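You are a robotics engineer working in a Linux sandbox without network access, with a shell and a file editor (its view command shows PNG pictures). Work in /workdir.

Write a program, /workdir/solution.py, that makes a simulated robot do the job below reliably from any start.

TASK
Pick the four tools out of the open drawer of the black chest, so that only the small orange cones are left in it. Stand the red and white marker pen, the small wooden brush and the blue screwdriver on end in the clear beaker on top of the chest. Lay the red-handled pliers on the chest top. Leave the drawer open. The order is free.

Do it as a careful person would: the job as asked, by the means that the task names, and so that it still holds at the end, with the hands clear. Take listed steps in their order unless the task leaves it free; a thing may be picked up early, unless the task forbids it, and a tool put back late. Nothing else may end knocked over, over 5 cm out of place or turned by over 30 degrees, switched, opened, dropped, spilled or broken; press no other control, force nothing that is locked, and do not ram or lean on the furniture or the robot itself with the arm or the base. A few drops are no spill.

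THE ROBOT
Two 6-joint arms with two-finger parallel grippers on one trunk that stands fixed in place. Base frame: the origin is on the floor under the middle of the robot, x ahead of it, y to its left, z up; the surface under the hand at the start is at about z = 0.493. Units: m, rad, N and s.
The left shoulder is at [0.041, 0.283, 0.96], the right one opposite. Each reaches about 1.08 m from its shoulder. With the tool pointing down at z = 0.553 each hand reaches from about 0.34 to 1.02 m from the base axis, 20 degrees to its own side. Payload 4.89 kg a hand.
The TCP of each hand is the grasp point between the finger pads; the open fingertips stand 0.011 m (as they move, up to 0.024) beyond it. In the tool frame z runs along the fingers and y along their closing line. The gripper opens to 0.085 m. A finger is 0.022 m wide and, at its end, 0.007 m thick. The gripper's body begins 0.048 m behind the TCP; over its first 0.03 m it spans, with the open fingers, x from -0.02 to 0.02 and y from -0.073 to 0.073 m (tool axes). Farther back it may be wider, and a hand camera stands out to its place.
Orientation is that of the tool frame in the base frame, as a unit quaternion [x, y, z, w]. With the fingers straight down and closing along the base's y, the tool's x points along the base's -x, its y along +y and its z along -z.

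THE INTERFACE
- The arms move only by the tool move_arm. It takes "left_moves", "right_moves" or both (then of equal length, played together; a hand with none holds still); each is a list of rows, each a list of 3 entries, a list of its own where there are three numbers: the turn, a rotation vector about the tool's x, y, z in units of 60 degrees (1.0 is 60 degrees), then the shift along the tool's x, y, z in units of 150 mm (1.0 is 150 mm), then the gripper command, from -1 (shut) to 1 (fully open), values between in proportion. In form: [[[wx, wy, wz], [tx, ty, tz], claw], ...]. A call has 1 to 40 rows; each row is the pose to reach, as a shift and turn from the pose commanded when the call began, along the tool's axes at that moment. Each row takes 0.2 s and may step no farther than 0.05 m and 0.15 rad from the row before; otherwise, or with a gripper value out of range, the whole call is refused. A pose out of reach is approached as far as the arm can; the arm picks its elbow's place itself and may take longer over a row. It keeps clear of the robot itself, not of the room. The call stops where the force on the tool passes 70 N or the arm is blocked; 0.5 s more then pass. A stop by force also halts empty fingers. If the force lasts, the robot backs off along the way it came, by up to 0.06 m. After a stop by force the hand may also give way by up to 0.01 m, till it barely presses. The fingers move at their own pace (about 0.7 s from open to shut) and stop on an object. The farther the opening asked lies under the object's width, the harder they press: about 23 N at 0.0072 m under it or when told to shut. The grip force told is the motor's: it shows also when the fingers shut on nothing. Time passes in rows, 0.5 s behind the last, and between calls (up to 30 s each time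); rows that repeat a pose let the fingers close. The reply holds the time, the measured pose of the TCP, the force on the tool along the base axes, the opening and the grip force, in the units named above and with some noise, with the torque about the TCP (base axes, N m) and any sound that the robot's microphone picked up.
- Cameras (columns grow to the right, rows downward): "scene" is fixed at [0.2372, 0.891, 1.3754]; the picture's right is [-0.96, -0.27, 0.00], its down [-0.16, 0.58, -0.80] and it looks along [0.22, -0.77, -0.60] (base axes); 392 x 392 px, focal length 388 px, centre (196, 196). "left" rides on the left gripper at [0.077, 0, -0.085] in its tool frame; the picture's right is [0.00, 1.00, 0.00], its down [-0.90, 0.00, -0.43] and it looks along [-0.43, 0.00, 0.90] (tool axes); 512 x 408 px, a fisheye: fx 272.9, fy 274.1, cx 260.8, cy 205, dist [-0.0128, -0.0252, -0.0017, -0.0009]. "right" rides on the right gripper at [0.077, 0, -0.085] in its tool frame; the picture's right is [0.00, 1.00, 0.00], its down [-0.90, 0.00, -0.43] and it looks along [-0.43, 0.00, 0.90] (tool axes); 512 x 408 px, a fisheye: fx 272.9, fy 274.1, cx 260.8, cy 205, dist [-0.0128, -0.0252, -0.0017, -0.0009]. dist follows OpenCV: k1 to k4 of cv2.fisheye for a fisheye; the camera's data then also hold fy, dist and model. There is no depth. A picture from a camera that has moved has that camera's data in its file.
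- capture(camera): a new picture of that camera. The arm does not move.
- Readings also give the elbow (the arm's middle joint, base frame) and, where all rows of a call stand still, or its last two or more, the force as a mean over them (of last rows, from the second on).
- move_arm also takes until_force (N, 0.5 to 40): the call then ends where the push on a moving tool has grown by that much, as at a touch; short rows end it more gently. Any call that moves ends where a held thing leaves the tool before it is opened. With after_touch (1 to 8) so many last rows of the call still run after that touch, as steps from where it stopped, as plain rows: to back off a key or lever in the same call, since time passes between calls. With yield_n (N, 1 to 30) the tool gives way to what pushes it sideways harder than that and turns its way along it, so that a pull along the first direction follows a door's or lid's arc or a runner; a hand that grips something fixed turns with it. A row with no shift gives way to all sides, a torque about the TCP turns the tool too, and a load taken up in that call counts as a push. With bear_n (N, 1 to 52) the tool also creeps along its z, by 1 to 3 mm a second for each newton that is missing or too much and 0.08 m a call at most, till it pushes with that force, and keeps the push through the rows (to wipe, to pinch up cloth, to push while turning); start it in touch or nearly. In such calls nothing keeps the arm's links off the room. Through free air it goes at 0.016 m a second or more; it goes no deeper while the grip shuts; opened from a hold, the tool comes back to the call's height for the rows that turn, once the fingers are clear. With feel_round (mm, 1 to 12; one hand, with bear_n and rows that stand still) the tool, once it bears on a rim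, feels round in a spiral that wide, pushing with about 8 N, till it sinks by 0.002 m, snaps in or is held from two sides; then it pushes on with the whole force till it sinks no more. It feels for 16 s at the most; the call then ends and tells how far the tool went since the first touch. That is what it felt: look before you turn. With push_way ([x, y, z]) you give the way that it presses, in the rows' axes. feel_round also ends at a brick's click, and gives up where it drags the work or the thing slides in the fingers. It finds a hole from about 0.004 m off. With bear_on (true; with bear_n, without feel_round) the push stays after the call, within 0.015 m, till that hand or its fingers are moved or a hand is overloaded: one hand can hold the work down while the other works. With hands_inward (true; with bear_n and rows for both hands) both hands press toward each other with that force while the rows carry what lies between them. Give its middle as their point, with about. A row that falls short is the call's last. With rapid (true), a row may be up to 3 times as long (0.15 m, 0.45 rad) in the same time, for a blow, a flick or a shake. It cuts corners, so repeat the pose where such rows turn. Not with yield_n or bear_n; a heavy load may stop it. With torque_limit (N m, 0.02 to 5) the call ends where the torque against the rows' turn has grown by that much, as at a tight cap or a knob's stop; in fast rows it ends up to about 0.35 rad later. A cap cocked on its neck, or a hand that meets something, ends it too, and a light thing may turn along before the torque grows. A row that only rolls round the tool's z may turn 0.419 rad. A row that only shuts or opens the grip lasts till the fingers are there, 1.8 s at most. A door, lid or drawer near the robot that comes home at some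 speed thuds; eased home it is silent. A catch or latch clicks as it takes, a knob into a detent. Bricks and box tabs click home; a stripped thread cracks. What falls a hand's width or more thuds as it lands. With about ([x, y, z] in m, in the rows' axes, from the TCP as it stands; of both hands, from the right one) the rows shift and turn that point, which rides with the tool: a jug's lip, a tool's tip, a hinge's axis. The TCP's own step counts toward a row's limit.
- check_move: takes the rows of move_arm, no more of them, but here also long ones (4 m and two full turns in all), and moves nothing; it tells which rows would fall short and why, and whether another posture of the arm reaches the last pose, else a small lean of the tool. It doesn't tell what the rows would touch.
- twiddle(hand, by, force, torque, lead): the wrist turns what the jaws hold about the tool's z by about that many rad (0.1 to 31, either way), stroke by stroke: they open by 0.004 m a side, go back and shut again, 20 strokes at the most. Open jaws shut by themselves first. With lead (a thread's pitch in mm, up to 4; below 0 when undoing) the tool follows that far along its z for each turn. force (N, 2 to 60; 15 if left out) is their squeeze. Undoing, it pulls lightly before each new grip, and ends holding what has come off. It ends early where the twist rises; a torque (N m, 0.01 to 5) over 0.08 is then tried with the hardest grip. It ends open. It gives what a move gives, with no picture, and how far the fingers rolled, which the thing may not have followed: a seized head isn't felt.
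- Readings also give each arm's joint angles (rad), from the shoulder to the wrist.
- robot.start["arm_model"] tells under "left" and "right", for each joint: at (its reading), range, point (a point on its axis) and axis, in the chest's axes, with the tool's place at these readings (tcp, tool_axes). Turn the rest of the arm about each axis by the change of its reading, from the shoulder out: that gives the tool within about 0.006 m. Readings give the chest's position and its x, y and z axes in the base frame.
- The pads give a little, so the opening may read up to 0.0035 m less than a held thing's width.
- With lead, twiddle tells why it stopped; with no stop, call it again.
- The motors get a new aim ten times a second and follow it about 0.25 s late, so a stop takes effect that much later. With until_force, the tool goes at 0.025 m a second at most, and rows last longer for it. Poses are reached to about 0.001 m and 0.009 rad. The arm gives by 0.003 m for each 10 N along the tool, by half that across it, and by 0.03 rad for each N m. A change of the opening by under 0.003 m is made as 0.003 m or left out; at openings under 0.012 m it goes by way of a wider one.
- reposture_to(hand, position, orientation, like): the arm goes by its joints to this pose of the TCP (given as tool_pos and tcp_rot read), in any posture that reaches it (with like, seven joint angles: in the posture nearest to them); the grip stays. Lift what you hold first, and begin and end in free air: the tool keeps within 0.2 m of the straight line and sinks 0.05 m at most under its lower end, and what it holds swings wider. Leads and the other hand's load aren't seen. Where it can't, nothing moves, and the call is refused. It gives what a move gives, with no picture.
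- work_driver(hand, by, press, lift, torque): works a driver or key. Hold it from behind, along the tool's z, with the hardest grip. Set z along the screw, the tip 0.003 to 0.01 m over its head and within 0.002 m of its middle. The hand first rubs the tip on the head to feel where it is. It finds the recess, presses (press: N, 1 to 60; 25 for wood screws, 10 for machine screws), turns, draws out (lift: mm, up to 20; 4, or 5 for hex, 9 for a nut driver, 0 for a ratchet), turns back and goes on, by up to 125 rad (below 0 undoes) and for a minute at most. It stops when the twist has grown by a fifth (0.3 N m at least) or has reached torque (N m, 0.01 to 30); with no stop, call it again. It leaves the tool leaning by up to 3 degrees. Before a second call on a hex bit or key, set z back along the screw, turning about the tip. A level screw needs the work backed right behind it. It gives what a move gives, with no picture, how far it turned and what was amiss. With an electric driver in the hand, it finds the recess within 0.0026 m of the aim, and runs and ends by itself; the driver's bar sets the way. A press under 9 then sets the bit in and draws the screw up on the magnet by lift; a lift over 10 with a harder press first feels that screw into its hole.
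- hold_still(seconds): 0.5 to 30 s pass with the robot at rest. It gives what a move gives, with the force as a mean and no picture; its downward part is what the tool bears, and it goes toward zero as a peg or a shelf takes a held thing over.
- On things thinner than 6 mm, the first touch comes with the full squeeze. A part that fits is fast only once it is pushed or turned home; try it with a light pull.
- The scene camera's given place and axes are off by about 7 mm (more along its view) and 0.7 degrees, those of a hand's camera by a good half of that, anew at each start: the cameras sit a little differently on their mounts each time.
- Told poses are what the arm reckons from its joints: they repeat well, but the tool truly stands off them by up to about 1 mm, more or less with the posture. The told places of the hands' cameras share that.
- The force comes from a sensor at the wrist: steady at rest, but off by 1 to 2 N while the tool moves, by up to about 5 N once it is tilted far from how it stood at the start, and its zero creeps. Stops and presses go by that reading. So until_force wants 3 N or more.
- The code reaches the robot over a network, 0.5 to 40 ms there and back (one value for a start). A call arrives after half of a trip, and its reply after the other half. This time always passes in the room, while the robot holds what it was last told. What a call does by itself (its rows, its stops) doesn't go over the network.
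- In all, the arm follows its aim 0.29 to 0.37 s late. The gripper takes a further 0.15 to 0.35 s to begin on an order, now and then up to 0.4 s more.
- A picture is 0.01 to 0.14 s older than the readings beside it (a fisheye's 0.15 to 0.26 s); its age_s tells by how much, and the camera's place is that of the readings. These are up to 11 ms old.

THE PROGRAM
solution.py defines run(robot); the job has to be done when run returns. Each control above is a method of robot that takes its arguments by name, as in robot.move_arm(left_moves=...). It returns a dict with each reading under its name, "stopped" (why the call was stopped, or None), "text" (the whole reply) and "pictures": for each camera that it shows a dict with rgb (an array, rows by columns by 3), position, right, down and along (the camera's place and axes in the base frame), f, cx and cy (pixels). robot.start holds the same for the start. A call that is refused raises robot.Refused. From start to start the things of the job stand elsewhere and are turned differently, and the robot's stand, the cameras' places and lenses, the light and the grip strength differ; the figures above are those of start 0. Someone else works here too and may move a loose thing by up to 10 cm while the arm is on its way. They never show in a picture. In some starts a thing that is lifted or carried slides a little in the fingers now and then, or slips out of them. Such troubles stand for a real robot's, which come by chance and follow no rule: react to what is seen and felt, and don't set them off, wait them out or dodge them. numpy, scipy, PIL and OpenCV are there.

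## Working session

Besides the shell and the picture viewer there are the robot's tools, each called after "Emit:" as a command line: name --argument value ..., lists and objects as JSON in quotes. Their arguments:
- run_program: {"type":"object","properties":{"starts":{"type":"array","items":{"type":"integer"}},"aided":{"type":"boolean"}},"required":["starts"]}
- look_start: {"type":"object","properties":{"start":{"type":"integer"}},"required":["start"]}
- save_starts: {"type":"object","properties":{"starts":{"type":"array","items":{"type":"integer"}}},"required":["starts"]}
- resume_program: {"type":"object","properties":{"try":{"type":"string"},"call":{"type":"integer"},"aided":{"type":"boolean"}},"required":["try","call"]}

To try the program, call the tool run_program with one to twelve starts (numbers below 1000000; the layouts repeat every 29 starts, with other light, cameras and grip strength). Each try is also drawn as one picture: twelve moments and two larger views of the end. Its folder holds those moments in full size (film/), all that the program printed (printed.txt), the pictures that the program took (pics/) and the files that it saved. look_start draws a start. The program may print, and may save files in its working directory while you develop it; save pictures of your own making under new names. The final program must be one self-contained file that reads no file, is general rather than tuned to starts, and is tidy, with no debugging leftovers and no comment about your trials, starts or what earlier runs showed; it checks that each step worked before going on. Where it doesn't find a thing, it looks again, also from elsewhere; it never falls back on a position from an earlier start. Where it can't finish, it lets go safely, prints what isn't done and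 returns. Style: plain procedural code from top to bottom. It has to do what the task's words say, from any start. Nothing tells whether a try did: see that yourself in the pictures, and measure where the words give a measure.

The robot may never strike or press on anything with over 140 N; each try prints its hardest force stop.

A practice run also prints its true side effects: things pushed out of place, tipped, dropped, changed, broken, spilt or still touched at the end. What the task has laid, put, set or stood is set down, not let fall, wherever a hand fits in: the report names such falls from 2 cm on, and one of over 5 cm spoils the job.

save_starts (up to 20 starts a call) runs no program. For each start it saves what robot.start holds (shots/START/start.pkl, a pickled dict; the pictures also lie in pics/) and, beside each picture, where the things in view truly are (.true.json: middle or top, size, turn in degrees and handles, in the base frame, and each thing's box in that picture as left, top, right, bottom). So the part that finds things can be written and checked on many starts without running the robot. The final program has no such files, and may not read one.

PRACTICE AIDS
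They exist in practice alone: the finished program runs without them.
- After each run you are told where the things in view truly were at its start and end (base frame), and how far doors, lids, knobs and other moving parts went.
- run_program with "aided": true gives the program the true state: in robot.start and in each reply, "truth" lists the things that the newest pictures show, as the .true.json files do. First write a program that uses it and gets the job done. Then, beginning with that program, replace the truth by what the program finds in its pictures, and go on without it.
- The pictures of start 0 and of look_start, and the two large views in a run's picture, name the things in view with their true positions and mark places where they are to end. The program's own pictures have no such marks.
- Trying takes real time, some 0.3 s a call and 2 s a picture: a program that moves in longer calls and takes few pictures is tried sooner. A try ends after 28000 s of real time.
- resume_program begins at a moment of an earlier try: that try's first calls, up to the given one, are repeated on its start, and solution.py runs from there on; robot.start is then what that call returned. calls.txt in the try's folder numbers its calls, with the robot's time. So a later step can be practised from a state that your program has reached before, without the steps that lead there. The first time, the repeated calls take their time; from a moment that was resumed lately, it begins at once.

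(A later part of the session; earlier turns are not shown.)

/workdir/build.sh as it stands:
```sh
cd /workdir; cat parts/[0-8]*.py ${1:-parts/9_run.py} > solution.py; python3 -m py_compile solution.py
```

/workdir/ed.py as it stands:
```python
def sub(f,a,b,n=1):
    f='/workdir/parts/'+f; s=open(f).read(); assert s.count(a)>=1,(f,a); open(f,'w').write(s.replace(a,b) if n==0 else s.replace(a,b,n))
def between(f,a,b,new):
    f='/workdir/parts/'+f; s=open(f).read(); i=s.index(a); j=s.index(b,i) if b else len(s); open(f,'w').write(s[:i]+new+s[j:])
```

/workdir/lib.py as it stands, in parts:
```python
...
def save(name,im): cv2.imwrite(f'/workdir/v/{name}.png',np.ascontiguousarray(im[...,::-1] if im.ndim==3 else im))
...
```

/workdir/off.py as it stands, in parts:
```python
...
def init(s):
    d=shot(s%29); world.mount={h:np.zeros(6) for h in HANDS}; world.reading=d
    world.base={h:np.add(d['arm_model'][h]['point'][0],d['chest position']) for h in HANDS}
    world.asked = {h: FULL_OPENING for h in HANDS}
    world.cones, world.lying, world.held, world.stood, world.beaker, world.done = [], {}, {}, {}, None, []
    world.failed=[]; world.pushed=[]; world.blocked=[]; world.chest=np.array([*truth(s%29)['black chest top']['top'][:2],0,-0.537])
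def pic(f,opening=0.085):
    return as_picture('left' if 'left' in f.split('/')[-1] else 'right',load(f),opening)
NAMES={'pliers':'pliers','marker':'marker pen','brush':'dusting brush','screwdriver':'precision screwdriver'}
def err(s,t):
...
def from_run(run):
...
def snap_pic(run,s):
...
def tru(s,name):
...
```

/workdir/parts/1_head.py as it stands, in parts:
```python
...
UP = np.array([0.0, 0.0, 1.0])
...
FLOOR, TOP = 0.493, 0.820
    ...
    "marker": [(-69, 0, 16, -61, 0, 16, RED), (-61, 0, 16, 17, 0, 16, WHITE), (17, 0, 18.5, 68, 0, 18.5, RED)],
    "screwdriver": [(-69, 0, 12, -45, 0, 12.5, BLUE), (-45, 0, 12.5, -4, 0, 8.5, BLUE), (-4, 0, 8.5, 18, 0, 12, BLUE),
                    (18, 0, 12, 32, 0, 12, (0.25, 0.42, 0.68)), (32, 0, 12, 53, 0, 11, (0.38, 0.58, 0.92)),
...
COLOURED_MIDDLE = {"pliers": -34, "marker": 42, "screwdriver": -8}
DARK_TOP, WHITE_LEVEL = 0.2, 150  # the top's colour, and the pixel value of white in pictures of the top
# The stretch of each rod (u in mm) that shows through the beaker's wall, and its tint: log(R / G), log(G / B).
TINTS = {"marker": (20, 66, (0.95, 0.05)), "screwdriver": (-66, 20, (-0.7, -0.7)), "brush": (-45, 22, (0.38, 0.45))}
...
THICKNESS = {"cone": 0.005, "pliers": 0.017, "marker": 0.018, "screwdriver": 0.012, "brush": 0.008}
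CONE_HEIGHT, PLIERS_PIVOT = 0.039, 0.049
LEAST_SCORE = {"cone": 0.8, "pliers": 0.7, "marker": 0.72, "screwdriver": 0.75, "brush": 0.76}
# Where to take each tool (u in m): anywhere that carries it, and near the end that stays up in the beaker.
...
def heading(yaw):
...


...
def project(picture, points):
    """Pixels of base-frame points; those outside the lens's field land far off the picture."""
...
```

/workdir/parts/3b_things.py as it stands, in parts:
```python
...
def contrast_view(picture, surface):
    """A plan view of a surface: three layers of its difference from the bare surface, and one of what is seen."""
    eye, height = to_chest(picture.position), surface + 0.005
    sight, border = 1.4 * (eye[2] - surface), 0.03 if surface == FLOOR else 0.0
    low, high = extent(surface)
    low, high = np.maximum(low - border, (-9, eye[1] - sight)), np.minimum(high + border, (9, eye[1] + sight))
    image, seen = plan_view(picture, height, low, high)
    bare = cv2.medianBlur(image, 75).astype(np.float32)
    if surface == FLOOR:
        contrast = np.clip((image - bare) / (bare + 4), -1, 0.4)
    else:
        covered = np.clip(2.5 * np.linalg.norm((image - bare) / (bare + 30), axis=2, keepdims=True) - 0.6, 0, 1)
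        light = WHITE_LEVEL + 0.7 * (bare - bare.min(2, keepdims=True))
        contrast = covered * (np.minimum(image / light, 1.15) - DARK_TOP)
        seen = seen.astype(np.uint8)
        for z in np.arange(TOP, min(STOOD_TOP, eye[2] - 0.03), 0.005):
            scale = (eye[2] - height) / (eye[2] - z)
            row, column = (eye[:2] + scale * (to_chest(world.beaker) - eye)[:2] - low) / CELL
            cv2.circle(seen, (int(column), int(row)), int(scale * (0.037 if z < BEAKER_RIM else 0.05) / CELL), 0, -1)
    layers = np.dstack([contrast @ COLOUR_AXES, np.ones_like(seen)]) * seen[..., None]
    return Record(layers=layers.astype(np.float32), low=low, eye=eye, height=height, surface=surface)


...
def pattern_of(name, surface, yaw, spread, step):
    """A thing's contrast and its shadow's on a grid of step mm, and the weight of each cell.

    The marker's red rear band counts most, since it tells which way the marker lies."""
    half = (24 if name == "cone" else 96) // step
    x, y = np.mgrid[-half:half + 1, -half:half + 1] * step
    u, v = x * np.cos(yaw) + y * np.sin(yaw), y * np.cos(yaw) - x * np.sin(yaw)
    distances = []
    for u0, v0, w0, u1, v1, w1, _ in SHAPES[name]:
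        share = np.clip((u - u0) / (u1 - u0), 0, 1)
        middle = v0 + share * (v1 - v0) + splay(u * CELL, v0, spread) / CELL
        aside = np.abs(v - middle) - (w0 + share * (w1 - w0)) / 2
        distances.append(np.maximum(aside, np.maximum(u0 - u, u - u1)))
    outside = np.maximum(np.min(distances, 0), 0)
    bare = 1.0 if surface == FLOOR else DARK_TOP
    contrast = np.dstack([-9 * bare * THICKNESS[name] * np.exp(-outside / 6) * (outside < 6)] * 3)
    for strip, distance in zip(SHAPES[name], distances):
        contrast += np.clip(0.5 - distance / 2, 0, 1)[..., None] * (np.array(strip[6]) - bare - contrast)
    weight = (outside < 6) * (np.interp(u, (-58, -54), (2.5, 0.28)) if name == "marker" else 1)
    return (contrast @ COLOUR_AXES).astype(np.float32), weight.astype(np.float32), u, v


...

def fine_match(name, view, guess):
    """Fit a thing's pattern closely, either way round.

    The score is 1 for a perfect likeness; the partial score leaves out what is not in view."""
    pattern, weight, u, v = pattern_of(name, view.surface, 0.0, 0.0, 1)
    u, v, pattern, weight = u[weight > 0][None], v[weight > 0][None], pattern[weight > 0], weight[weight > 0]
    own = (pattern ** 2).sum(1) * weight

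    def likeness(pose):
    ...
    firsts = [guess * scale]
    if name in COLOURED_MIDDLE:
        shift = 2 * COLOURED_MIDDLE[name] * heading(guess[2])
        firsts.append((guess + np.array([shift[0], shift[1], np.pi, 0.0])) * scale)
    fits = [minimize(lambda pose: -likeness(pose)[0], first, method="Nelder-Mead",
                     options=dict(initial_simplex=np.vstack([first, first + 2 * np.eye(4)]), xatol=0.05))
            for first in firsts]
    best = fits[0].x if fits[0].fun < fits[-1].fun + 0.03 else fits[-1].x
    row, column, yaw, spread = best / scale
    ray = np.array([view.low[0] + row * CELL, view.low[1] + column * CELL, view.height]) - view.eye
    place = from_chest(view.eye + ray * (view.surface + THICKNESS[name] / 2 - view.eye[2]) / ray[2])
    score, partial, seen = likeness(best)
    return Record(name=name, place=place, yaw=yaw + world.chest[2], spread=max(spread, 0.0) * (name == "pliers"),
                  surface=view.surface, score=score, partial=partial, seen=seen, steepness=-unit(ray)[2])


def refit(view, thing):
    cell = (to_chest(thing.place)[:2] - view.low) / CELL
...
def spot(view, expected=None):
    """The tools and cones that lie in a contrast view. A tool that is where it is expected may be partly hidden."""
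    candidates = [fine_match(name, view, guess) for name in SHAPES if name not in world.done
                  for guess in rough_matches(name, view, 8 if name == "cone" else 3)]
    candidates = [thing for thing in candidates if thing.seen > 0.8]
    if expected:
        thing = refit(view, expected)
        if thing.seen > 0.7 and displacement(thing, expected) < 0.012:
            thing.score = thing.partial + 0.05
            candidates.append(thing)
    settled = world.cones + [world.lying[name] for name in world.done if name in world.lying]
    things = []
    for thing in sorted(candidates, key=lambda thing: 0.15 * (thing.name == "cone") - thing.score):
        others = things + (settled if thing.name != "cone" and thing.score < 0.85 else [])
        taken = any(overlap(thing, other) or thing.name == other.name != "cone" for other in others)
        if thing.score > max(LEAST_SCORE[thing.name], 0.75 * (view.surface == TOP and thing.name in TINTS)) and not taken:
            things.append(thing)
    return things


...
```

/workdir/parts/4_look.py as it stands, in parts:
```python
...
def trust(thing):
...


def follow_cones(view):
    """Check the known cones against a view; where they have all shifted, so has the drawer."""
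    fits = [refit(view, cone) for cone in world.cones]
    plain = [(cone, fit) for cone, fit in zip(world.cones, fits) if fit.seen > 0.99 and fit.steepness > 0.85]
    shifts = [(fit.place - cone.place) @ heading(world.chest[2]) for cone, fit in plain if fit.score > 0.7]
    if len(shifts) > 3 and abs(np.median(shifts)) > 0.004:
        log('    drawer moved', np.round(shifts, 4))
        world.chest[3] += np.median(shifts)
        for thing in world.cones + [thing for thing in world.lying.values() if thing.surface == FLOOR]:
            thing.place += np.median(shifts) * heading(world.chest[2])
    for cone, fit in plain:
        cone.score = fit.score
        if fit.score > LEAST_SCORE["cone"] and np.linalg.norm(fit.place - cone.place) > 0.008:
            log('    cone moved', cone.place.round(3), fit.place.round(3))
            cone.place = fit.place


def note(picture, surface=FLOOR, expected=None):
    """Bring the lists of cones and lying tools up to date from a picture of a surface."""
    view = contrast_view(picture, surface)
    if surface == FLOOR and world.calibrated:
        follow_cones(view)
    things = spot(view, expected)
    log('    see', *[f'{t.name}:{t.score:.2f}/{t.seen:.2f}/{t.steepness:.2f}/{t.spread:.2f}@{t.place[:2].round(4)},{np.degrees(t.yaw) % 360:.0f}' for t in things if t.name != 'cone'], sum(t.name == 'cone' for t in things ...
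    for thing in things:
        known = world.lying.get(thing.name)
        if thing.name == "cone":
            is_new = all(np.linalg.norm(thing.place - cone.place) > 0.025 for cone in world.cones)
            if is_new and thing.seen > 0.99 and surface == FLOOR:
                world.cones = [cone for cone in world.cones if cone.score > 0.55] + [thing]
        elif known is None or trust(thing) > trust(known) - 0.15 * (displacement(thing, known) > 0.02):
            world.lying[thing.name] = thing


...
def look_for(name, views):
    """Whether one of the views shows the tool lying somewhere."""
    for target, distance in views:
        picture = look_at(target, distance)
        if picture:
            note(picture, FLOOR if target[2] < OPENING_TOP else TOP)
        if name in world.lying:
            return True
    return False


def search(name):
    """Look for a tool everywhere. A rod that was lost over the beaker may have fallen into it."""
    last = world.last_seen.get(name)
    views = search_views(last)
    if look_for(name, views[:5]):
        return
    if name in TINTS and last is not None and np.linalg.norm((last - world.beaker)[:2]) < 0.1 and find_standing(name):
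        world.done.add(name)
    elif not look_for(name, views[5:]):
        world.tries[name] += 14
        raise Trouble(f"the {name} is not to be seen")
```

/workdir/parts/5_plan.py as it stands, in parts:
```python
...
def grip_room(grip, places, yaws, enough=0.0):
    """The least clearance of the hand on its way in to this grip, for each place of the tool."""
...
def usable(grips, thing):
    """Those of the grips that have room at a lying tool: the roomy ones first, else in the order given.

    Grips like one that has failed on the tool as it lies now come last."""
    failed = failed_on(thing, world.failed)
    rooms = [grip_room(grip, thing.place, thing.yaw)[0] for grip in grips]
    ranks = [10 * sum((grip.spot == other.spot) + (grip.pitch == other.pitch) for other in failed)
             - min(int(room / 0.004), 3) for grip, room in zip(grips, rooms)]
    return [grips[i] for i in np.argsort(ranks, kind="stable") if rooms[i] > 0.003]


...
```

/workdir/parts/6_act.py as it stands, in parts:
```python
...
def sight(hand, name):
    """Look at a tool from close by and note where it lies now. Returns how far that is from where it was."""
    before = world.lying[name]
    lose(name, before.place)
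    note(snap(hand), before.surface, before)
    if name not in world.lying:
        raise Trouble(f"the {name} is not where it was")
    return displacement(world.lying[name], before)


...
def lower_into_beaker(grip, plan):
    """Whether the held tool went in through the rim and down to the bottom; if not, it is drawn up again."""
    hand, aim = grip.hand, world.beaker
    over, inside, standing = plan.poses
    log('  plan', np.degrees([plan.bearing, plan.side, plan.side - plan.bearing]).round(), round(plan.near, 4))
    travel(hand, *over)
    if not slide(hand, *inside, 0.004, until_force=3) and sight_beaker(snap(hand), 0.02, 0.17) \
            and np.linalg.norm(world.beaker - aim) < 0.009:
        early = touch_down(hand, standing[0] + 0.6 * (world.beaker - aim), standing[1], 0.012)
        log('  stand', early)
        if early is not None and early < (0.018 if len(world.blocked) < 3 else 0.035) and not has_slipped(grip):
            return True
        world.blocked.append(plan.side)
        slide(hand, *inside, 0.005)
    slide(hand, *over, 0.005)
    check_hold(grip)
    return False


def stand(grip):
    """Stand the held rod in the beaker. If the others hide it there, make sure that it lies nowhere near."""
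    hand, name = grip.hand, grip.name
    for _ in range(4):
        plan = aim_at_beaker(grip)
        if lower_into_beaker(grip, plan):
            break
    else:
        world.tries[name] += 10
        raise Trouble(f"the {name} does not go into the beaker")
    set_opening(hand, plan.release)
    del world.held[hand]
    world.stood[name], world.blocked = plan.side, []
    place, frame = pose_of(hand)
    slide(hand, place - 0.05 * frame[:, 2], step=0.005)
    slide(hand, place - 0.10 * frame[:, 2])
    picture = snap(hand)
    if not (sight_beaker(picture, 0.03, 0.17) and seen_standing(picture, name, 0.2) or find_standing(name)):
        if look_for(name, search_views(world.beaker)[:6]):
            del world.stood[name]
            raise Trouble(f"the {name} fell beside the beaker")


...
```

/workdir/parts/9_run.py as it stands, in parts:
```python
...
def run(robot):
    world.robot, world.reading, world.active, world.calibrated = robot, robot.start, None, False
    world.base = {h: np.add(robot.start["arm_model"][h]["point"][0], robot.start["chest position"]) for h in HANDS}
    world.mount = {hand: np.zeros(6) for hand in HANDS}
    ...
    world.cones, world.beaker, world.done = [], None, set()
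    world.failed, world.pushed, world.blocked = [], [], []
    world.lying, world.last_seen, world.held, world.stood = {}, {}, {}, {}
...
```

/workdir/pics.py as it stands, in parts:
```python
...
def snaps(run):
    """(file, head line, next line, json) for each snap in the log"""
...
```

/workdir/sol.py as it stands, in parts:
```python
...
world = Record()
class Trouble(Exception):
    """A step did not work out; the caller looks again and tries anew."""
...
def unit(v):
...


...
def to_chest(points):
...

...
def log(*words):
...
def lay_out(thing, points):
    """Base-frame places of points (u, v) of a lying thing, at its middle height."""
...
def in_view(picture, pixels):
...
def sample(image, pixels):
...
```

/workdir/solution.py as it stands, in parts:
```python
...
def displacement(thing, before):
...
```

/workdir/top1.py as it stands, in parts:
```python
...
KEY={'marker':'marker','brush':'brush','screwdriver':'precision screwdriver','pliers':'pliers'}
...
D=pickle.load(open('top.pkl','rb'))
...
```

```bash
cd /workdir && python3 - <<'EOF'
from ed import *
sub('1_head.py',"DARK_TOP, WHITE_LEVEL = 0.2, 150  # the top's colour, and the pixel value of white in pictures of the top","TOP_LEVEL, WHITE_LEVEL = -0.3, 150  # what the bare top counts as, and the pixel value of white in pictures of it")
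sub('3b_things.py','covered = np.clip(2.5 * np.linalg.norm((image - bare) / (bare + 30), axis=2, keepdims=True) - 0.6, 0, 1)','covered = np.clip(3 * np.linalg.norm((image - bare) / (bare + 30), axis=2, keepdims=True) - 0.4, 0, 1)')
sub('3b_things.py','DARK_TOP','TOP_LEVEL',0)
sub('3b_things.py','-9 * bare * THICKNESS[name]','-9 * max(bare, 0) * THICKNESS[name]')
sub('1_head.py','LEAST_SCORE = {"cone": 0.8, "pliers": 0.7, "marker": 0.72, "screwdriver": 0.75, "brush": 0.76}','''LEAST_SCORE = {FLOOR: {"cone": 0.8, "pliers": 0.7, "marker": 0.72, "screwdriver": 0.75, "brush": 0.76},
               TOP: {"cone": 0.9, "pliers": 0.72, "marker": 0.77, "screwdriver": 0.72, "brush": 0.75}}''')
sub('3b_things.py','max(LEAST_SCORE[thing.name], 0.75 * (view.surface == TOP and thing.name in TINTS))','LEAST_SCORE[view.surface][thing.name]')
sub('4_look.py','LEAST_SCORE["cone"]','LEAST_SCORE[FLOOR]["cone"]')
EOF
cat > g1.py <<'EOF'
from off import *
import pickle
np.set_printoptions(suppress=True,linewidth=200,precision=2)
rows=[];ims=[]
for d in sorted(glob.glob('runs/01[34]*')):
    run=d[5:]; from_run(run); S=snaps(run)
    for s in S:
        m=re.search(r'screwdriver:(\S+?)/(\S+?)/(\S+?)/\S+@\[(.*?)\],(\d+)',s[2]); t=tru(s,'precision screwdriver')
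        if not m or not t or s[3]['grip']: continue
        p=snap_pic(run,s); surf=TOP if t['centre'][2]>0.7 else FLOOR
        th=Record(name='screwdriver',place=np.array([*map(float,m[4].split()),surf+0.006]),yaw=np.radians(float(m[5])),spread=0)
        dist=np.linalg.norm(p.position-th.place)
        along=(np.array(t['centre'])-th.place)@heading(th.yaw)*1000
        u=np.arange(-75,76,0.5)/1000
        pts=lay_out(th,np.stack(np.broadcast_arrays(u[:,None],np.array([-0.002,0,0.002])),-1))+0.005*UP
        prof=sample(np.log(p.rgb[...,2].astype(np.float32)+10),project(p,pts)).mean(1)
        from scipy.ndimage import gaussian_filter1d as gf
        hp=gf(prof,1)-gf(prof,4)
        a=hp[(u>0.016)&(u<0.034)].std(); b=hp[(u>-0.050)&(u<-0.032)].std()
        rows.append((dist,along,a,b,surf>0.7,float(m[1]),int(run.split('start')[1]),int(s[0].split('/')[-1][:3])))
        if dist<0.2 and len(ims)<40: ims.append(np.clip(128+hp*600,0,255).astype(np.uint8)[None].repeat(8,0))
R=np.array(rows); save('g1',cv2.resize(np.vstack(ims),None,fx=2,fy=1))
for lo,hi in ((0,0.2),(0.2,0.3),(0.3,0.9)):
    r=R[(R[:,0]>lo)&(R[:,0]<=hi)]; ratio=r[:,2]/r[:,3]
    print(lo,hi,len(r),'ratio',np.percentile(ratio,[0,5,10,25,50,75]),'a',np.percentile(r[:,2]*100,[5,50]),'b',np.percentile(r[:,3]*100,[50,90]))
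    print(np.c_[r[:,:2],r[:,2:4]*100,r[:,4:]][ratio<1.0][:12])
EOF
python3 g1.py
```

```text
0 0.2 4 ratio [ 22.75  22.76  22.77  22.81  42.67 103.21] a [ 7.68 12.91] b [0.29 0.44]
[]
0.2 0.3 80 ratio [ 0.01  0.03  8.66 22.8  36.94 48.87] a [0.37 9.26] b [0.27 0.79]
[[  0.21  -8.48   0.18  11.7    1.     0.84  26.   363.  ]
 [  0.21 -13.8    0.23  17.54   0.     0.89  26.   378.  ]
 [  0.24 -14.58   0.21  11.76   0.     0.91  26.   384.  ]
 [  0.24 -13.78   0.26  12.86   0.     0.94  26.   448.  ]
 [  0.23 -13.45   0.38  13.29   0.     0.92  26.   451.  ]]
0.3 0.9 51 ratio [0.16 0.17 0.18 0.22 3.44 7.  ] a [0.64 1.93] b [0.71 4.16]
[[  0.39 -12.14   0.71   3.69   1.     0.77  14.   259.  ]
 [  0.39 -12.93   0.88   3.6    1.     0.76  14.   274.  ]
 [  0.39 -11.41   0.89   4.39   1.     0.77  14.   289.  ]
 [  0.39 -11.98   0.65   3.77   1.     0.77  14.   304.  ]
 [  0.39 -12.34   0.73   3.54   1.     0.77  14.   319.  ]
 [  0.39 -11.92   0.83   4.16   1.     0.76  14.   334.  ]
 [  0.39 -11.47   1.03   3.69   1.     0.76  14.   349.  ]
 [  0.39 -12.42   0.81   4.17   1.     0.77  14.   364.  ]
 [  0.39 -11.09   0.78   4.74   1.     0.78  14.   379.  ]
 [  0.39 -10.56   0.77   4.21   1.     0.78  14.   394.  ]
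 [  0.39 -12.56   0.86   4.13   1.     0.78  14.   408.  ]
 [  0.39 -12.78   0.67   4.14   1.     0.77  14.   423.  ]]
```

```bash
cd /workdir && python3 - <<'EOF'
from ed import *
sub('3b_things.py','return Record(layers=layers.astype(np.float32), low=low,','return Record(layers=layers.astype(np.float32), image=image, low=low,')
sub('3b_things.py','def fine_match(','''def grooves(view, row, column, yaw):
    """How strongly the grooves near the screwdriver's tip show if it lies at this cell and yaw."""
    cells = np.array([[row], [column]]) + np.outer(heading(yaw)[:2], np.arange(13, 38))
    return np.abs(np.diff(np.log(map_coordinates(view.image[..., 2], cells, float, order=1) + 10), 2)).mean()


def fine_match(''')
sub('3b_things.py','''    row, column, yaw, spread = best / scale
''','''    score, partial, seen = likeness(best)
    if name == "screwdriver":
        one, other = [grooves(view, *(fit.x / scale)[:3]) for fit in fits]
        best = fits[0].x if one > 2 * other else fits[1].x if other > 2 * one else best
    row, column, yaw, spread = best / scale
''')
sub('3b_things.py','''    score, partial, seen = likeness(best)
    return Record(name=name''','''    return Record(name=name''')
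# phantoms and grips that failed twice
sub('5_plan.py','''    Grips like one that has failed on the tool as it lies now come last."""''','''    Grips like one that has failed on the tool as it lies now come last; one that failed twice is left out."""''')
sub('5_plan.py','''    rooms = [grip_room(grip, thing.place, thing.yaw)[0] for grip in grips]
''','''    grips = [grip for grip in grips
             if sum((grip.hand, grip.spot, grip.pitch) == (other.hand, other.spot, other.pitch) for other in failed) < 2]
    rooms = [grip_room(grip, thing.place, thing.yaw)[0] for grip in grips]
''')
sub('6_act.py','''    if name not in world.lying:
        raise Trouble(f"the {name} is not where it was")
    return displacement''','''    if name not in world.lying:
        world.doubted.append(before)
        raise Trouble(f"the {name} is not where it was")
    return displacement''')
sub('4_look.py','''        if name in world.lying:
            return True
    return False
''','''        thing = world.lying.get(name)
        if thing and sum(np.linalg.norm(thing.place - other.place) < 0.02 for other in world.doubted) < 3:
            return True
        world.lying.pop(name, None)
    return False
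''')
sub('4_look.py','''"""Whether one of the views shows the tool lying somewhere."""''','''"""Whether one of the views shows the tool lying somewhere, other than where close looks keep missing it."""''')
sub('4_look.py','''        world.tries[name] += 14
''','''        world.tries[name] += 10
        world.doubted = []
''')
sub('9_run.py','world.failed, world.pushed, world.blocked = [], [], []','world.failed, world.pushed, world.blocked, world.doubted = [], [], [], []')
sub('6_act.py','standing[1], 0.012)','standing[1], 0.02)')
EOF
sed -i 's/world.blocked=\[\];/world.blocked=[]; world.doubted=[];/' off.py
cat > top3.py <<'EOF'
from top1 import *
import multiprocessing as mp
U0={'screwdriver':-0.0055,'marker':0,'brush':0,'pliers':0}
def one(i):
    run,k,p,chest,beaker,on=D[i]; world.chest=chest; world.beaker=beaker; world.done=set()
    things=spot(contrast_view(p,TOP)); out=[]
    for n,t in on.items():
        vis=in_view(p,project(p,np.add(t['centre'],[[0,0,0],[.06,0,0],[-.06,0,0],[0,.06,0],[0,-.06,0]]))).all() and np.linalg.norm(t['centre']-p.position)<0.5 and -unit(t['centre']-p.position)[2]>0.6
        b=next((x for x in things if x.name==n and np.linalg.norm(x.place[:2]-t['centre'][:2])<0.03),None)
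        if vis:
            d=b and lay_out(b,(U0[n],0))-t['centre']
            out.append((n,'pos',b.score if b else 0,run[9:],k,b and d@heading(b.yaw)*1000,b and d@heading(b.yaw+np.pi/2)*1000))
    for x in things:
        if x.name not in on or np.linalg.norm(x.place[:2]-on[x.name]['centre'][:2])>0.03: out.append((x.name,'neg',round(x.score,2),run[9:],k,*to_chest(x.place)[:2].round(2),x.name in on))
    return out
init(0)
with mp.Pool(2) as pool: R=sum(pool.map(one,range(int(sys.argv[1]),len(D),2)),[])
for n in list(KEY)+['cone']:
    P=[r for r in R if r[:2]==(n,'pos')]
    print(n,len(P),'min',np.sort([r[2] for r in P if r[2]])[:3].round(2),'missed',[r[3:5] for r in P if not r[2]],'off',[(r[3],r[4],round(r[5]),round(r[6])) for r in P if r[2] and max(abs(r[5])-2,abs(r[6]))>4][:8])
    print('   neg',[tuple(map(lambda v:float(v) if isinstance(v,np.floating) else v,r[2:])) for r in R if r[:2]==(n,'neg')])
EOF
OMP_NUM_THREADS=1 timeout 575 python3 top3.py 1
```

```text
marker 37 min [0.81 0.82 0.82] missed [('88', '202')] off [('87', '189', 1, 5), ('88', '157', -7, -1), ('88', '166', 6, 0), ('88', '213', 29, -2), ('97', '186', -9, 0), ('97', '227', -7, 1), ('99', '227', -8, 1)]
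   neg [(0.82, '88', '202', -0.13, 0.04, True)]
brush 38 min [0.76 0.78 0.79] missed [('100', '212'), ('88', '195'), ('88', '225')] off []
   neg [(0.77, '100', '080', -0.21, 0.06, False), (0.81, '100', '178', -0.21, -0.01, True), (0.83, '91', '081', -0.1, 0.17, False), (0.8, '14', '266', -0.11, -0.16, False), (0.8, '14', '474', -0.11, -0.16, False)]
screwdriver 43 min [0.73 0.76 0.77] missed [] off [('100', '212', -8, 4), ('108', '182', -8, -2), ('108', '192', 21, 0), ('88', '151', -11, 2), ('91', '137', -5, 6), ('91', '186', -3, 4), ('97', '237', -7, 1), ('99', '155', -9, 0)]
   neg [(0.75, '65', '405', -0.04, -0.23, False)]
pliers 17 min [0.79 0.79 0.8 ] missed [] off [('14', '266', 6, 5), ('14', '274', -1, 7), ('14', '474', 6, 6), ('26', '078', 1, 7), ('26', '268', 3, 6), ('26', '276', 1, 6), ('26', '289', 0, 7), ('37', '329', 1, 19)]
   neg []
cone 0 min [] missed [] off []
   neg []
```

```bash
cd /workdir && python3 - <<'EOF'
from ed import *
sub('4_look.py','''        elif known is None or trust(thing) > trust(known) - 0.15 * (displacement(thing, known) > 0.02):
''','''        elif known is None or (known.surface == surface
                               and trust(thing) > trust(known) - 0.15 * (displacement(thing, known) > 0.02)):
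''')
EOF
./build.sh && python3 -c "import solution" && python3 -m pyflakes solution.py 2>/dev/null | head
```

```text
(no output)
```

Emit:
run_program --starts '[14,26,87,92,94,96,98,102,104,110,112,99]' --aided true

```text
start 14: the program ran to its end; ended at 916 s after 317 calls; force stops 0; side effects: none; picture: runs/015_start14/film.png
truly, at the start (base frame, m): precision screwdriver middle [0.618, -0.235, 0.5], turned -90.0 degrees; lab beaker middle [0.986, -0.355, 0.867], turned 167.0 degrees; dusting brush middle [0.748, 0.205, 0.498], turned 16.0 degrees; marker pen middle [0.598, 0.158, 0.502], turned -46.0 degrees; pliers middle [0.798, -0.006, 0.501], turned 93.0 degrees; black chest top top [1.055, 0.205, 0.82], turned -90.0 degrees
truly, at the end (base frame, m): precision screwdriver middle [0.993, -0.352, 0.887], turned 45.0 degrees; lab beaker middle [0.986, -0.355, 0.867], turned 167.0 degrees; pliers middle [0.937, -0.107, 0.828], turned 135.0 degrees; black chest top top [1.055, 0.205, 0.82], turned -90.0 degrees
truly, parts that move: top black chest drawer slides from 0 (shut) to 343 (open) mm: 0 at the start, 0 to 0 on the way, 0 at the end; second black chest drawer slides from 0 (shut) to 343 (open) mm: 340 at the start, 340 to 340 on the way, 340 at the end; screwdriver swivel top turns from 0 (shut) to 360 (open) degrees: 0 at the start, -99.3 to 0 on the way, -99.3 at the end; third black chest drawer slides from 0 (shut) to 343 (open) mm: 0 at the start, 0 to 0 on the way, 0 at the end
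the right hand stopped on its way: stopped in row 28 (right hand): the held thing left the tool; the commanded pose is now the measured one
the right hand stopped on its way: stopped in row 11 (right hand): the held thing left the tool; the commanded pose is now the measured one
the screwdriver lies otherwise than planned
the right hand stopped on its way: stopped in row 4 (right hand): the held thing left the tool; the commanded pose is now the measured one

start 26: the program ran to its end; ended at 806 s after 281 calls; force stops 0; side effects: none; picture: runs/015_start26/film.png
truly, at the start (base frame, m): precision screwdriver middle [0.568, -0.235, 0.5], turned -90.0 degrees; lab beaker middle [1.002, -0.249, 0.867], turned 144.0 degrees; dusting brush middle [0.748, 0.154, 0.498], turned 12.0 degrees; marker pen middle [0.545, 0.139, 0.502], turned -144.0 degrees; pliers middle [0.75, -0.236, 0.501], turned -68.0 degrees; black chest top top [1.005, 0.205, 0.82], turned -90.0 degrees
truly, at the end (base frame, m): precision screwdriver middle [1.007, -0.255, 0.887], turned -121.0 degrees; lab beaker middle [1.003, -0.249, 0.867], turned 144.0 degrees; pliers middle [0.877, -0.051, 0.828], turned -119.0 degrees; black chest top top [1.005, 0.205, 0.82], turned -90.0 degrees
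truly, parts that move: top black chest drawer slides from 0 (shut) to 343 (open) mm: 0 at the start, 0 to 0 on the way, 0 at the end; second black chest drawer slides from 0 (shut) to 343 (open) mm: 340 at the start, 339.9 to 340 on the way, 339.9 at the end; screwdriver swivel top turns from 0 (shut) to 360 (open) degrees: 0 at the start, -0.1 to 0.6 on the way, 0.6 at the end; third black chest drawer slides from 0 (shut) to 343 (open) mm: 0 at the start, 0 to 0 on the way, 0 at the end; bottom black chest drawer slides from 0 (shut) to 343 (open) mm: 0 at the start, 0 to 0 on the way, 0 at the end
the fingers missed the pliers
the pliers slipped out of the fingers
the right hand stopped on its way: stopped in row 6 (right hand): the held thing left the tool; the commanded pose is now the measured one
the right hand stopped on its way: stopped in row 14 (right hand): the held thing left the tool; the commanded pose is now the measured one
the right hand stopped on its way: stopped in row 11 (right hand): the held thing left the tool; the commanded pose is now the measured one

start 87: the program ran to its end; ended at 550 s after 203 calls; force stops 0; side effects: none; picture: runs/015_start87/film.png
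truly, at the start (base frame, m): precision screwdriver middle [0.419, -0.185, 0.5], turned -90.0 degrees; lab beaker middle [0.818, -0.336, 0.867], turned -98.0 degrees; dusting brush middle [0.51, 0.355, 0.498], turned 50.0 degrees; marker pen middle [0.4, 0.177, 0.502], turned -101.0 degrees; pliers middle [0.599, 0.071, 0.501], turned -36.0 degrees; black chest top top [0.855, 0.255, 0.82], turned -90.0 degrees
truly, at the end (base frame, m): precision screwdriver middle [0.792, -0.333, 0.897], turned -99.0 degrees; lab beaker middle [0.818, -0.336, 0.867], turned -98.0 degrees; dusting brush middle [0.81, -0.316, 0.889], turned 128.0 degrees; marker pen middle [0.836, -0.339, 0.891], turned 170.0 degrees; pliers middle [0.727, 0.085, 0.828], turned -60.0 degrees; black chest top top [0.855, 0.255, 0.82], turned -90.0 degrees; screwdriver swivel top middle [0.789, -0.332, 0.959], turned to 0.0 degrees (shut 0.0, open 360.0)
truly, parts that move: screwdriver swivel top turns from 0 (shut) to 360 (open) degrees: 0 at the start, 0 to 0 on the way, 0 at the end; top black chest drawer slides from 0 (shut) to 343 (open) mm: 0 at the start, 0 to 0 on the way, 0 at the end; second black chest drawer slides from 0 (shut) to 343 (open) mm: 340 at the start, 340 to 340 on the way, 340 at the end; third black chest drawer slides from 0 (shut) to 343 (open) mm: 0 at the start, 0 to 0 on the way, 0 at the end

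start 92: the program ran to its end; ended at 673 s after 241 calls; force stops 0; side effects: none; picture: runs/015_start92/film.png
truly, at the start (base frame, m): precision screwdriver middle [0.619, -0.235, 0.5], turned -90.0 degrees; lab beaker middle [0.985, 0.04, 0.867], turned 76.0 degrees; dusting brush middle [0.667, 0.193, 0.498], turned -73.0 degrees; marker pen middle [0.584, 0.146, 0.502], turned -106.0 degrees; pliers middle [0.822, -0.016, 0.501], turned -111.0 degrees; black chest top top [1.055, 0.205, 0.82], turned -90.0 degrees
truly, at the end (base frame, m): precision screwdriver middle [0.991, 0.048, 0.888], turned -85.0 degrees; lab beaker middle [0.985, 0.04, 0.867], turned 76.0 degrees; dusting brush middle [0.983, 0.02, 0.888], turned -134.0 degrees; marker pen middle [1.0, 0.036, 0.891], turned 136.0 degrees; pliers middle [0.927, -0.168, 0.828], turned -135.0 degrees; black chest top top [1.055, 0.205, 0.82], turned -90.0 degrees
truly, parts that move: top black chest drawer slides from 0 (shut) to 343 (open) mm: 0 at the start, 0 to 0 on the way, 0 at the end; second black chest drawer slides from 0 (shut) to 343 (open) mm: 340 at the start, 340 to 340 on the way, 340 at the end; screwdriver swivel top turns from 0 (shut) to 360 (open) degrees: 0 at the start, 0 to 2.7 on the way, 2.7 at the end; third black chest drawer slides from 0 (shut) to 343 (open) mm: 0 at the start, 0 to 0 on the way, 0 at the end
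the right hand stopped on its way: stopped in row 18 (right hand): the held thing left the tool; the commanded pose is now the measured one
the screwdriver slipped out of the fingers
the right hand stopped on its way: stopped in row 7 (right hand): the held thing left the tool; the commanded pose is now the measured one

start 94: the program ran to its end; ended at 588 s after 206 calls; force stops 0; side effects: none; picture: runs/015_start94/film.png
truly, at the start (base frame, m): precision screwdriver middle [0.568, -0.135, 0.5], turned -90.0 degrees; lab beaker middle [0.932, 0.091, 0.867], turned 143.0 degrees; dusting brush middle [0.527, 0.407, 0.498], turned 68.0 degrees; marker pen middle [0.531, 0.249, 0.502], turned -61.0 degrees; pliers middle [0.759, 0.212, 0.501], turned 104.0 degrees; black chest top top [1.005, 0.305, 0.82], turned -90.0 degrees
truly, at the end (base frame, m): precision screwdriver middle [0.94, 0.094, 0.888], turned 129.0 degrees; lab beaker middle [0.932, 0.091, 0.867], turned 143.0 degrees; dusting brush middle [0.937, 0.071, 0.889], turned -99.0 degrees; marker pen middle [0.948, 0.083, 0.891], turned 125.0 degrees; pliers middle [0.905, -0.126, 0.828], turned 165.0 degrees; black chest top top [1.005, 0.305, 0.82], turned -90.0 degrees
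truly, parts that move: top black chest drawer slides from 0 (shut) to 343 (open) mm: 0 at the start, 0 to 0 on the way, 0 at the end; second black chest drawer slides from 0 (shut) to 343 (open) mm: 340 at the start, 340 to 340.1 on the way, 340 at the end; screwdriver swivel top turns from 0 (shut) to 360 (open) degrees: 0 at the start, -1.6 to 0 on the way, -1.6 at the end; third black chest drawer slides from 0 (shut) to 343 (open) mm: 0 at the start, 0 to 0 on the way, 0 at the end
the left hand stopped on its way: stopped in row 12 (left hand): the held thing left the tool; the commanded pose is now the measured one
the screwdriver slipped out of the fingers

start 96: the program ran to its end; ended at 592 s after 204 calls; force stops 0; side effects: none; picture: runs/015_start96/film.png
truly, at the start (base frame, m): precision screwdriver middle [0.618, -0.185, 0.5], turned -90.0 degrees; lab beaker middle [0.917, -0.188, 0.867], turned 74.0 degrees; dusting brush middle [0.671, 0.325, 0.498], turned 167.0 degrees; marker pen middle [0.592, 0.224, 0.502], turned 87.0 degrees; pliers middle [0.75, 0.179, 0.501], turned 86.0 degrees; black chest top top [1.055, 0.255, 0.82], turned -90.0 degrees
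truly, at the end (base frame, m): precision screwdriver middle [0.926, -0.186, 0.887], turned -65.0 degrees; lab beaker middle [0.917, -0.188, 0.867], turned 74.0 degrees; dusting brush middle [0.918, -0.212, 0.89], turned -124.0 degrees; marker pen middle [0.929, -0.199, 0.892], turned 123.0 degrees; pliers middle [0.923, 0.265, 0.828], turned 90.0 degrees; black chest top top [1.055, 0.255, 0.82], turned -90.0 degrees
truly, parts that move: screwdriver swivel top turns from 0 (shut) to 360 (open) degrees: 0 at the start, 0 to 0 on the way, -0 at the end; top black chest drawer slides from 0 (shut) to 343 (open) mm: 0 at the start, 0 to 0 on the way, 0 at the end; second black chest drawer slides from 0 (shut) to 343 (open) mm: 340 at the start, 340 to 340 on the way, 340 at the end; third black chest drawer slides from 0 (shut) to 343 (open) mm: 0 at the start, 0 to 0 on the way, 0 at the end
the fingers missed the brush

start 98: the program ran to its end; ended at 564 s after 197 calls; force stops 0; side effects: none; picture: runs/015_start98/film.png
truly, at the start (base frame, m): precision screwdriver middle [0.618, -0.185, 0.5], turned -90.0 degrees; lab beaker middle [0.914, 0.107, 0.867], turned -92.0 degrees; dusting brush middle [0.808, 0.24, 0.498], turned 95.0 degrees; marker pen middle [0.61, 0.177, 0.502], turned -27.0 degrees; pliers middle [0.819, -0.111, 0.501], turned 128.0 degrees; black chest top top [1.055, 0.255, 0.82], turned -90.0 degrees
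truly, at the end (base frame, m): precision screwdriver middle [0.892, 0.091, 0.898], turned -58.0 degrees; lab beaker middle [0.915, 0.106, 0.867], turned -91.0 degrees; dusting brush middle [0.94, 0.098, 0.89], turned -16.0 degrees; marker pen middle [0.914, 0.125, 0.891], turned -88.0 degrees; pliers middle [0.942, -0.117, 0.828], turned 120.0 degrees; black chest top top [1.055, 0.255, 0.82], turned -90.0 degrees
truly, parts that move: screwdriver swivel top turns from 0 (shut) to 360 (open) degrees: 0 at the start, 0 to 0.1 on the way, 0.1 at the end; top black chest drawer slides from 0 (shut) to 343 (open) mm: 0 at the start, 0 to 0 on the way, 0 at the end; second black chest drawer slides from 0 (shut) to 343 (open) mm: 340 at the start, 340 to 340 on the way, 340 at the end

start 102: the program ran to its end; ended at 581 s after 209 calls; force stops 0; side effects: none; picture: runs/015_start102/film.png
truly, at the start (base frame, m): precision screwdriver middle [0.618, -0.185, 0.5], turned -90.0 degrees; lab beaker middle [0.996, -0.035, 0.867], turned -81.0 degrees; dusting brush middle [0.82, 0.028, 0.498], turned 101.0 degrees; marker pen middle [0.593, 0.21, 0.502], turned 61.0 degrees; pliers middle [0.745, -0.095, 0.501], turned -98.0 degrees; black chest top top [1.055, 0.255, 0.82], turned -90.0 degrees
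truly, at the end (base frame, m): precision screwdriver middle [1.005, -0.038, 0.889], turned -125.0 degrees; lab beaker middle [0.996, -0.035, 0.867], turned -81.0 degrees; dusting brush middle [1.016, -0.029, 0.888], turned 64.0 degrees; marker pen middle [1.0, -0.017, 0.891], turned -102.0 degrees; pliers middle [0.909, 0.177, 0.828], turned -105.0 degrees; black chest top top [1.055, 0.255, 0.82], turned -90.0 degrees
truly, parts that move: top black chest drawer slides from 0 (shut) to 343 (open) mm: 0 at the start, 0 to 0 on the way, 0 at the end; second black chest drawer slides from 0 (shut) to 343 (open) mm: 340 at the start, 340 to 340 on the way, 340 at the end; screwdriver swivel top turns from 0 (shut) to 360 (open) degrees: 0 at the start, -0.6 to 2.1 on the way, 2.1 at the end
the screwdriver slipped out of the fingers

start 104: the program ran to its end; ended at 540 s after 192 calls; force stops 0; side effects: none; picture: runs/015_start104/film.png
truly, at the start (base frame, m): precision screwdriver middle [0.418, -0.285, 0.5], turned -90.0 degrees; lab beaker middle [0.855, -0.116, 0.867], turned 109.0 degrees; dusting brush middle [0.612, 0.245, 0.498], turned -17.0 degrees; marker pen middle [0.408, 0.064, 0.502], turned -124.0 degrees; pliers middle [0.608, -0.045, 0.501], turned 106.0 degrees; black chest top top [0.855, 0.155, 0.82], turned -90.0 degrees
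truly, at the end (base frame, m): precision screwdriver middle [0.837, -0.134, 0.897], turned -69.0 degrees; lab beaker middle [0.855, -0.116, 0.867], turned 109.0 degrees; dusting brush middle [0.873, -0.122, 0.889], turned -39.0 degrees; marker pen middle [0.847, -0.096, 0.891], turned -70.0 degrees; pliers middle [0.74, 0.083, 0.828], turned 120.0 degrees; black chest top top [0.855, 0.155, 0.82], turned -90.0 degrees
truly, parts that move: top black chest drawer slides from 0 (shut) to 343 (open) mm: 0 at the start, 0 to 0 on the way, 0 at the end; second black chest drawer slides from 0 (shut) to 343 (open) mm: 340 at the start, 340 to 340.2 on the way, 340.2 at the end; screwdriver swivel top turns from 0 (shut) to 360 (open) degrees: 0 at the start, 0 to 0 on the way, -0 at the end

start 110: the program ran to its end; ended at 650 s after 222 calls; force stops 0; side effects: none; picture: runs/015_start110/film.png
truly, at the start (base frame, m): precision screwdriver middle [0.618, -0.235, 0.5], turned -90.0 degrees; lab beaker middle [0.911, -0.347, 0.867], turned -140.0 degrees; dusting brush middle [0.744, 0.109, 0.498], turned 110.0 degrees; marker pen middle [0.602, 0.115, 0.502], turned 91.0 degrees; pliers middle [0.786, -0.126, 0.501], turned 90.0 degrees; black chest top top [1.055, 0.205, 0.82], turned -90.0 degrees
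truly, at the end (base frame, m): precision screwdriver middle [0.884, -0.354, 0.898], turned -86.0 degrees; lab beaker middle [0.911, -0.347, 0.867], turned -140.0 degrees; marker pen middle [0.918, -0.33, 0.891], turned -120.0 degrees; pliers middle [0.936, -0.105, 0.828], turned 135.0 degrees; black chest top top [1.055, 0.205, 0.82], turned -90.0 degrees
truly, parts that move: screwdriver swivel top turns from 0 (shut) to 360 (open) degrees: 0 at the start, 0 to 0 on the way, 0 at the end; top black chest drawer slides from 0 (shut) to 343 (open) mm: 0 at the start, 0 to 0 on the way, 0 at the end; second black chest drawer slides from 0 (shut) to 343 (open) mm: 340 at the start, 340 to 340 on the way, 340 at the end; third black chest drawer slides from 0 (shut) to 343 (open) mm: 0 at the start, 0 to 0 on the way, 0 at the end

start 112: the program ran to its end; ended at 558 s after 190 calls; force stops 0; side effects: none; picture: runs/015_start112/film.png
truly, at the start (base frame, m): precision screwdriver middle [0.618, -0.185, 0.5], turned -90.0 degrees; lab beaker middle [0.889, -0.293, 0.867], turned -10.0 degrees; dusting brush middle [0.573, 0.322, 0.498], turned -89.0 degrees; marker pen middle [0.604, 0.181, 0.502], turned 19.0 degrees; pliers middle [0.81, 0.113, 0.501], turned 130.0 degrees; black chest top top [1.055, 0.255, 0.82], turned -90.0 degrees
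truly, at the end (base frame, m): precision screwdriver middle [0.906, -0.314, 0.897], turned -112.0 degrees; lab beaker middle [0.889, -0.293, 0.867], turned -10.0 degrees; dusting brush middle [0.869, -0.285, 0.889], turned 137.0 degrees; marker pen middle [0.898, -0.277, 0.891], turned -112.0 degrees; pliers middle [0.937, 0.128, 0.828], turned 135.0 degrees; black chest top top [1.055, 0.255, 0.82], turned -90.0 degrees
truly, parts that move: screwdriver swivel top turns from 0 (shut) to 360 (open) degrees: 0 at the start, 0 to 0 on the way, -0 at the end; top black chest drawer slides from 0 (shut) to 343 (open) mm: 0 at the start, 0 to 0 on the way, 0 at the end; second black chest drawer slides from 0 (shut) to 343 (open) mm: 340 at the start, 340 to 340 on the way, 340 at the end; third black chest drawer slides from 0 (shut) to 343 (open) mm: 0 at the start, 0 to 0 on the way, 0 at the end

start 99: the program ran to its end; ended at 738 s after 268 calls; force stops 0; side effects: none; picture: runs/015_start99/film.png
truly, at the start (base frame, m): precision screwdriver middle [0.418, -0.185, 0.5], turned -90.0 degrees; lab beaker middle [0.915, -0.105, 0.867], turned 164.0 degrees; dusting brush middle [0.608, 0.293, 0.498], turned 33.0 degrees; marker pen middle [0.401, 0.236, 0.502], turned -155.0 degrees; pliers middle [0.57, -0.226, 0.501], turned -50.0 degrees; black chest top top [0.855, 0.255, 0.82], turned -90.0 degrees
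truly, at the end (base frame, m): precision screwdriver middle [0.921, -0.109, 0.888], turned -9.0 degrees; lab beaker middle [0.915, -0.105, 0.867], turned 164.0 degrees; dusting brush middle [0.93, -0.1, 0.885], turned 80.0 degrees; marker pen middle [0.917, -0.084, 0.891], turned -111.0 degrees; pliers middle [0.728, -0.248, 0.828], turned -60.0 degrees; black chest top top [0.855, 0.255, 0.82], turned -90.0 degrees
truly, parts that move: top black chest drawer slides from 0 (shut) to 343 (open) mm: 0 at the start, 0 to 0 on the way, 0 at the end; second black chest drawer slides from 0 (shut) to 343 (open) mm: 340 at the start, 340 to 340 on the way, 340 at the end; screwdriver swivel top turns from 0 (shut) to 360 (open) degrees: 0 at the start, 0 to 19.6 on the way, 19.6 at the end; third black chest drawer slides from 0 (shut) to 343 (open) mm: 0 at the start, 0 to 0 on the way, 0 at the end
the right hand stopped on its way: stopped in row 9 (right hand): the held thing left the tool; the commanded pose is now the measured one
the brush is not where it was
the right hand stopped on its way: stopped in row 14 (right hand): the held thing left the tool; the commanded pose is now the measured one
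the screwdriver slipped out of the fingers
the right hand stopped on its way: stopped in row 1 (right hand): the held thing left the tool; the commanded pose is now the measured one
```

```bash
cd /workdir && ls && wc -l parts/*.py && python3 st1.py 015 2>&1 | tail -70
```

```text
__pycache__
a1.py
a2.py
a3.py
a4.py
a5.py
a6.py
aim.pkl
b1.py
b2.py
b3.py
b4.py
beak.pkl
beak2.pkl
build.sh
draw.py
dump.py
ed.py
g1.py
lg.sh
lib.py
m1.py
m2.py
m3.py
m4.py
markers.pkl
mounts.pkl
off.py
parts
parts_bak1
parts_bak2
parts_bak3
pics
pics.py
r1.py
r2.py
r3.py
r4.py
runs
s1.py
shots
show.py
sol.py
solution.py
st1.py
start0
stood.pkl
t1.py
t10.py
t11.py
t12.py
t13.py
t2.py
t3.py
t4.py
t5.out
t5.py
t6.out
t6.py
t7.py
t8.py
t9.py
tl.py
top.pkl
top1.py
top2.py
top3.py
top_R.pkl
v
v1.py
v2.py
v3.py
v4.py
v5.py
v6.py
  144 parts/1_head.py
   21 parts/1z_log.py
  350 parts/2_arm.py
   85 parts/3_see.py
  279 parts/3b_things.py
  194 parts/4_look.py
  284 parts/5_plan.py
  212 parts/6_act.py
   60 parts/9_run.py
   33 parts/x_collect.py
   54 parts/x_drag.py
   65 parts/x_drop.py
   94 parts/x_top.py
 1875 total
102  | mar r18 a-5, bru r23 a-7, scr r9 a139
104  | mar r22 a1, bru r19 a-10, scr r25 a-6
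110 scr45(-6,0,0) scr45(-7,-0,0) | mar r18 a3, bru r23 a17, scr r28 a10
112 scr45(-6,1,2) | mar r18 a-8, bru r22 a-11, scr r27 a1
14 scr35(-6,1,1) scr35(-7,1,0) | mar r16 a-1, bru r22 a-25, scr r8 a-131
26 scr35(-6,1,-0) | mar r19 a7, bru r22 a-21, bru r15 a87, scr r7 a128
87 scr35(-6,-0,1) scr35(-6,0,2) | mar r17 a4, bru r22 a16, scr r26 a2
92 scr45(-9,0,-2) scr45(-8,1,-2) | mar r21 a5, bru r19 a-14, scr r10 a-123
94  | mar r18 a1, bru r20 a-13, scr r9 a-145
96 scr45(-6,-0,0) | mar r20 a-4, bru r24 a5, scr r9 a-138
98 scr45(-6,-1,1) | mar r19 a-2, bru r26 a2, scr r27 a2
99 scr45(-6,1,-0) scr45(-6,0,-0) | mar r20 a7, bru r23 a-4, bru r16 a73, scr r7 a141
```

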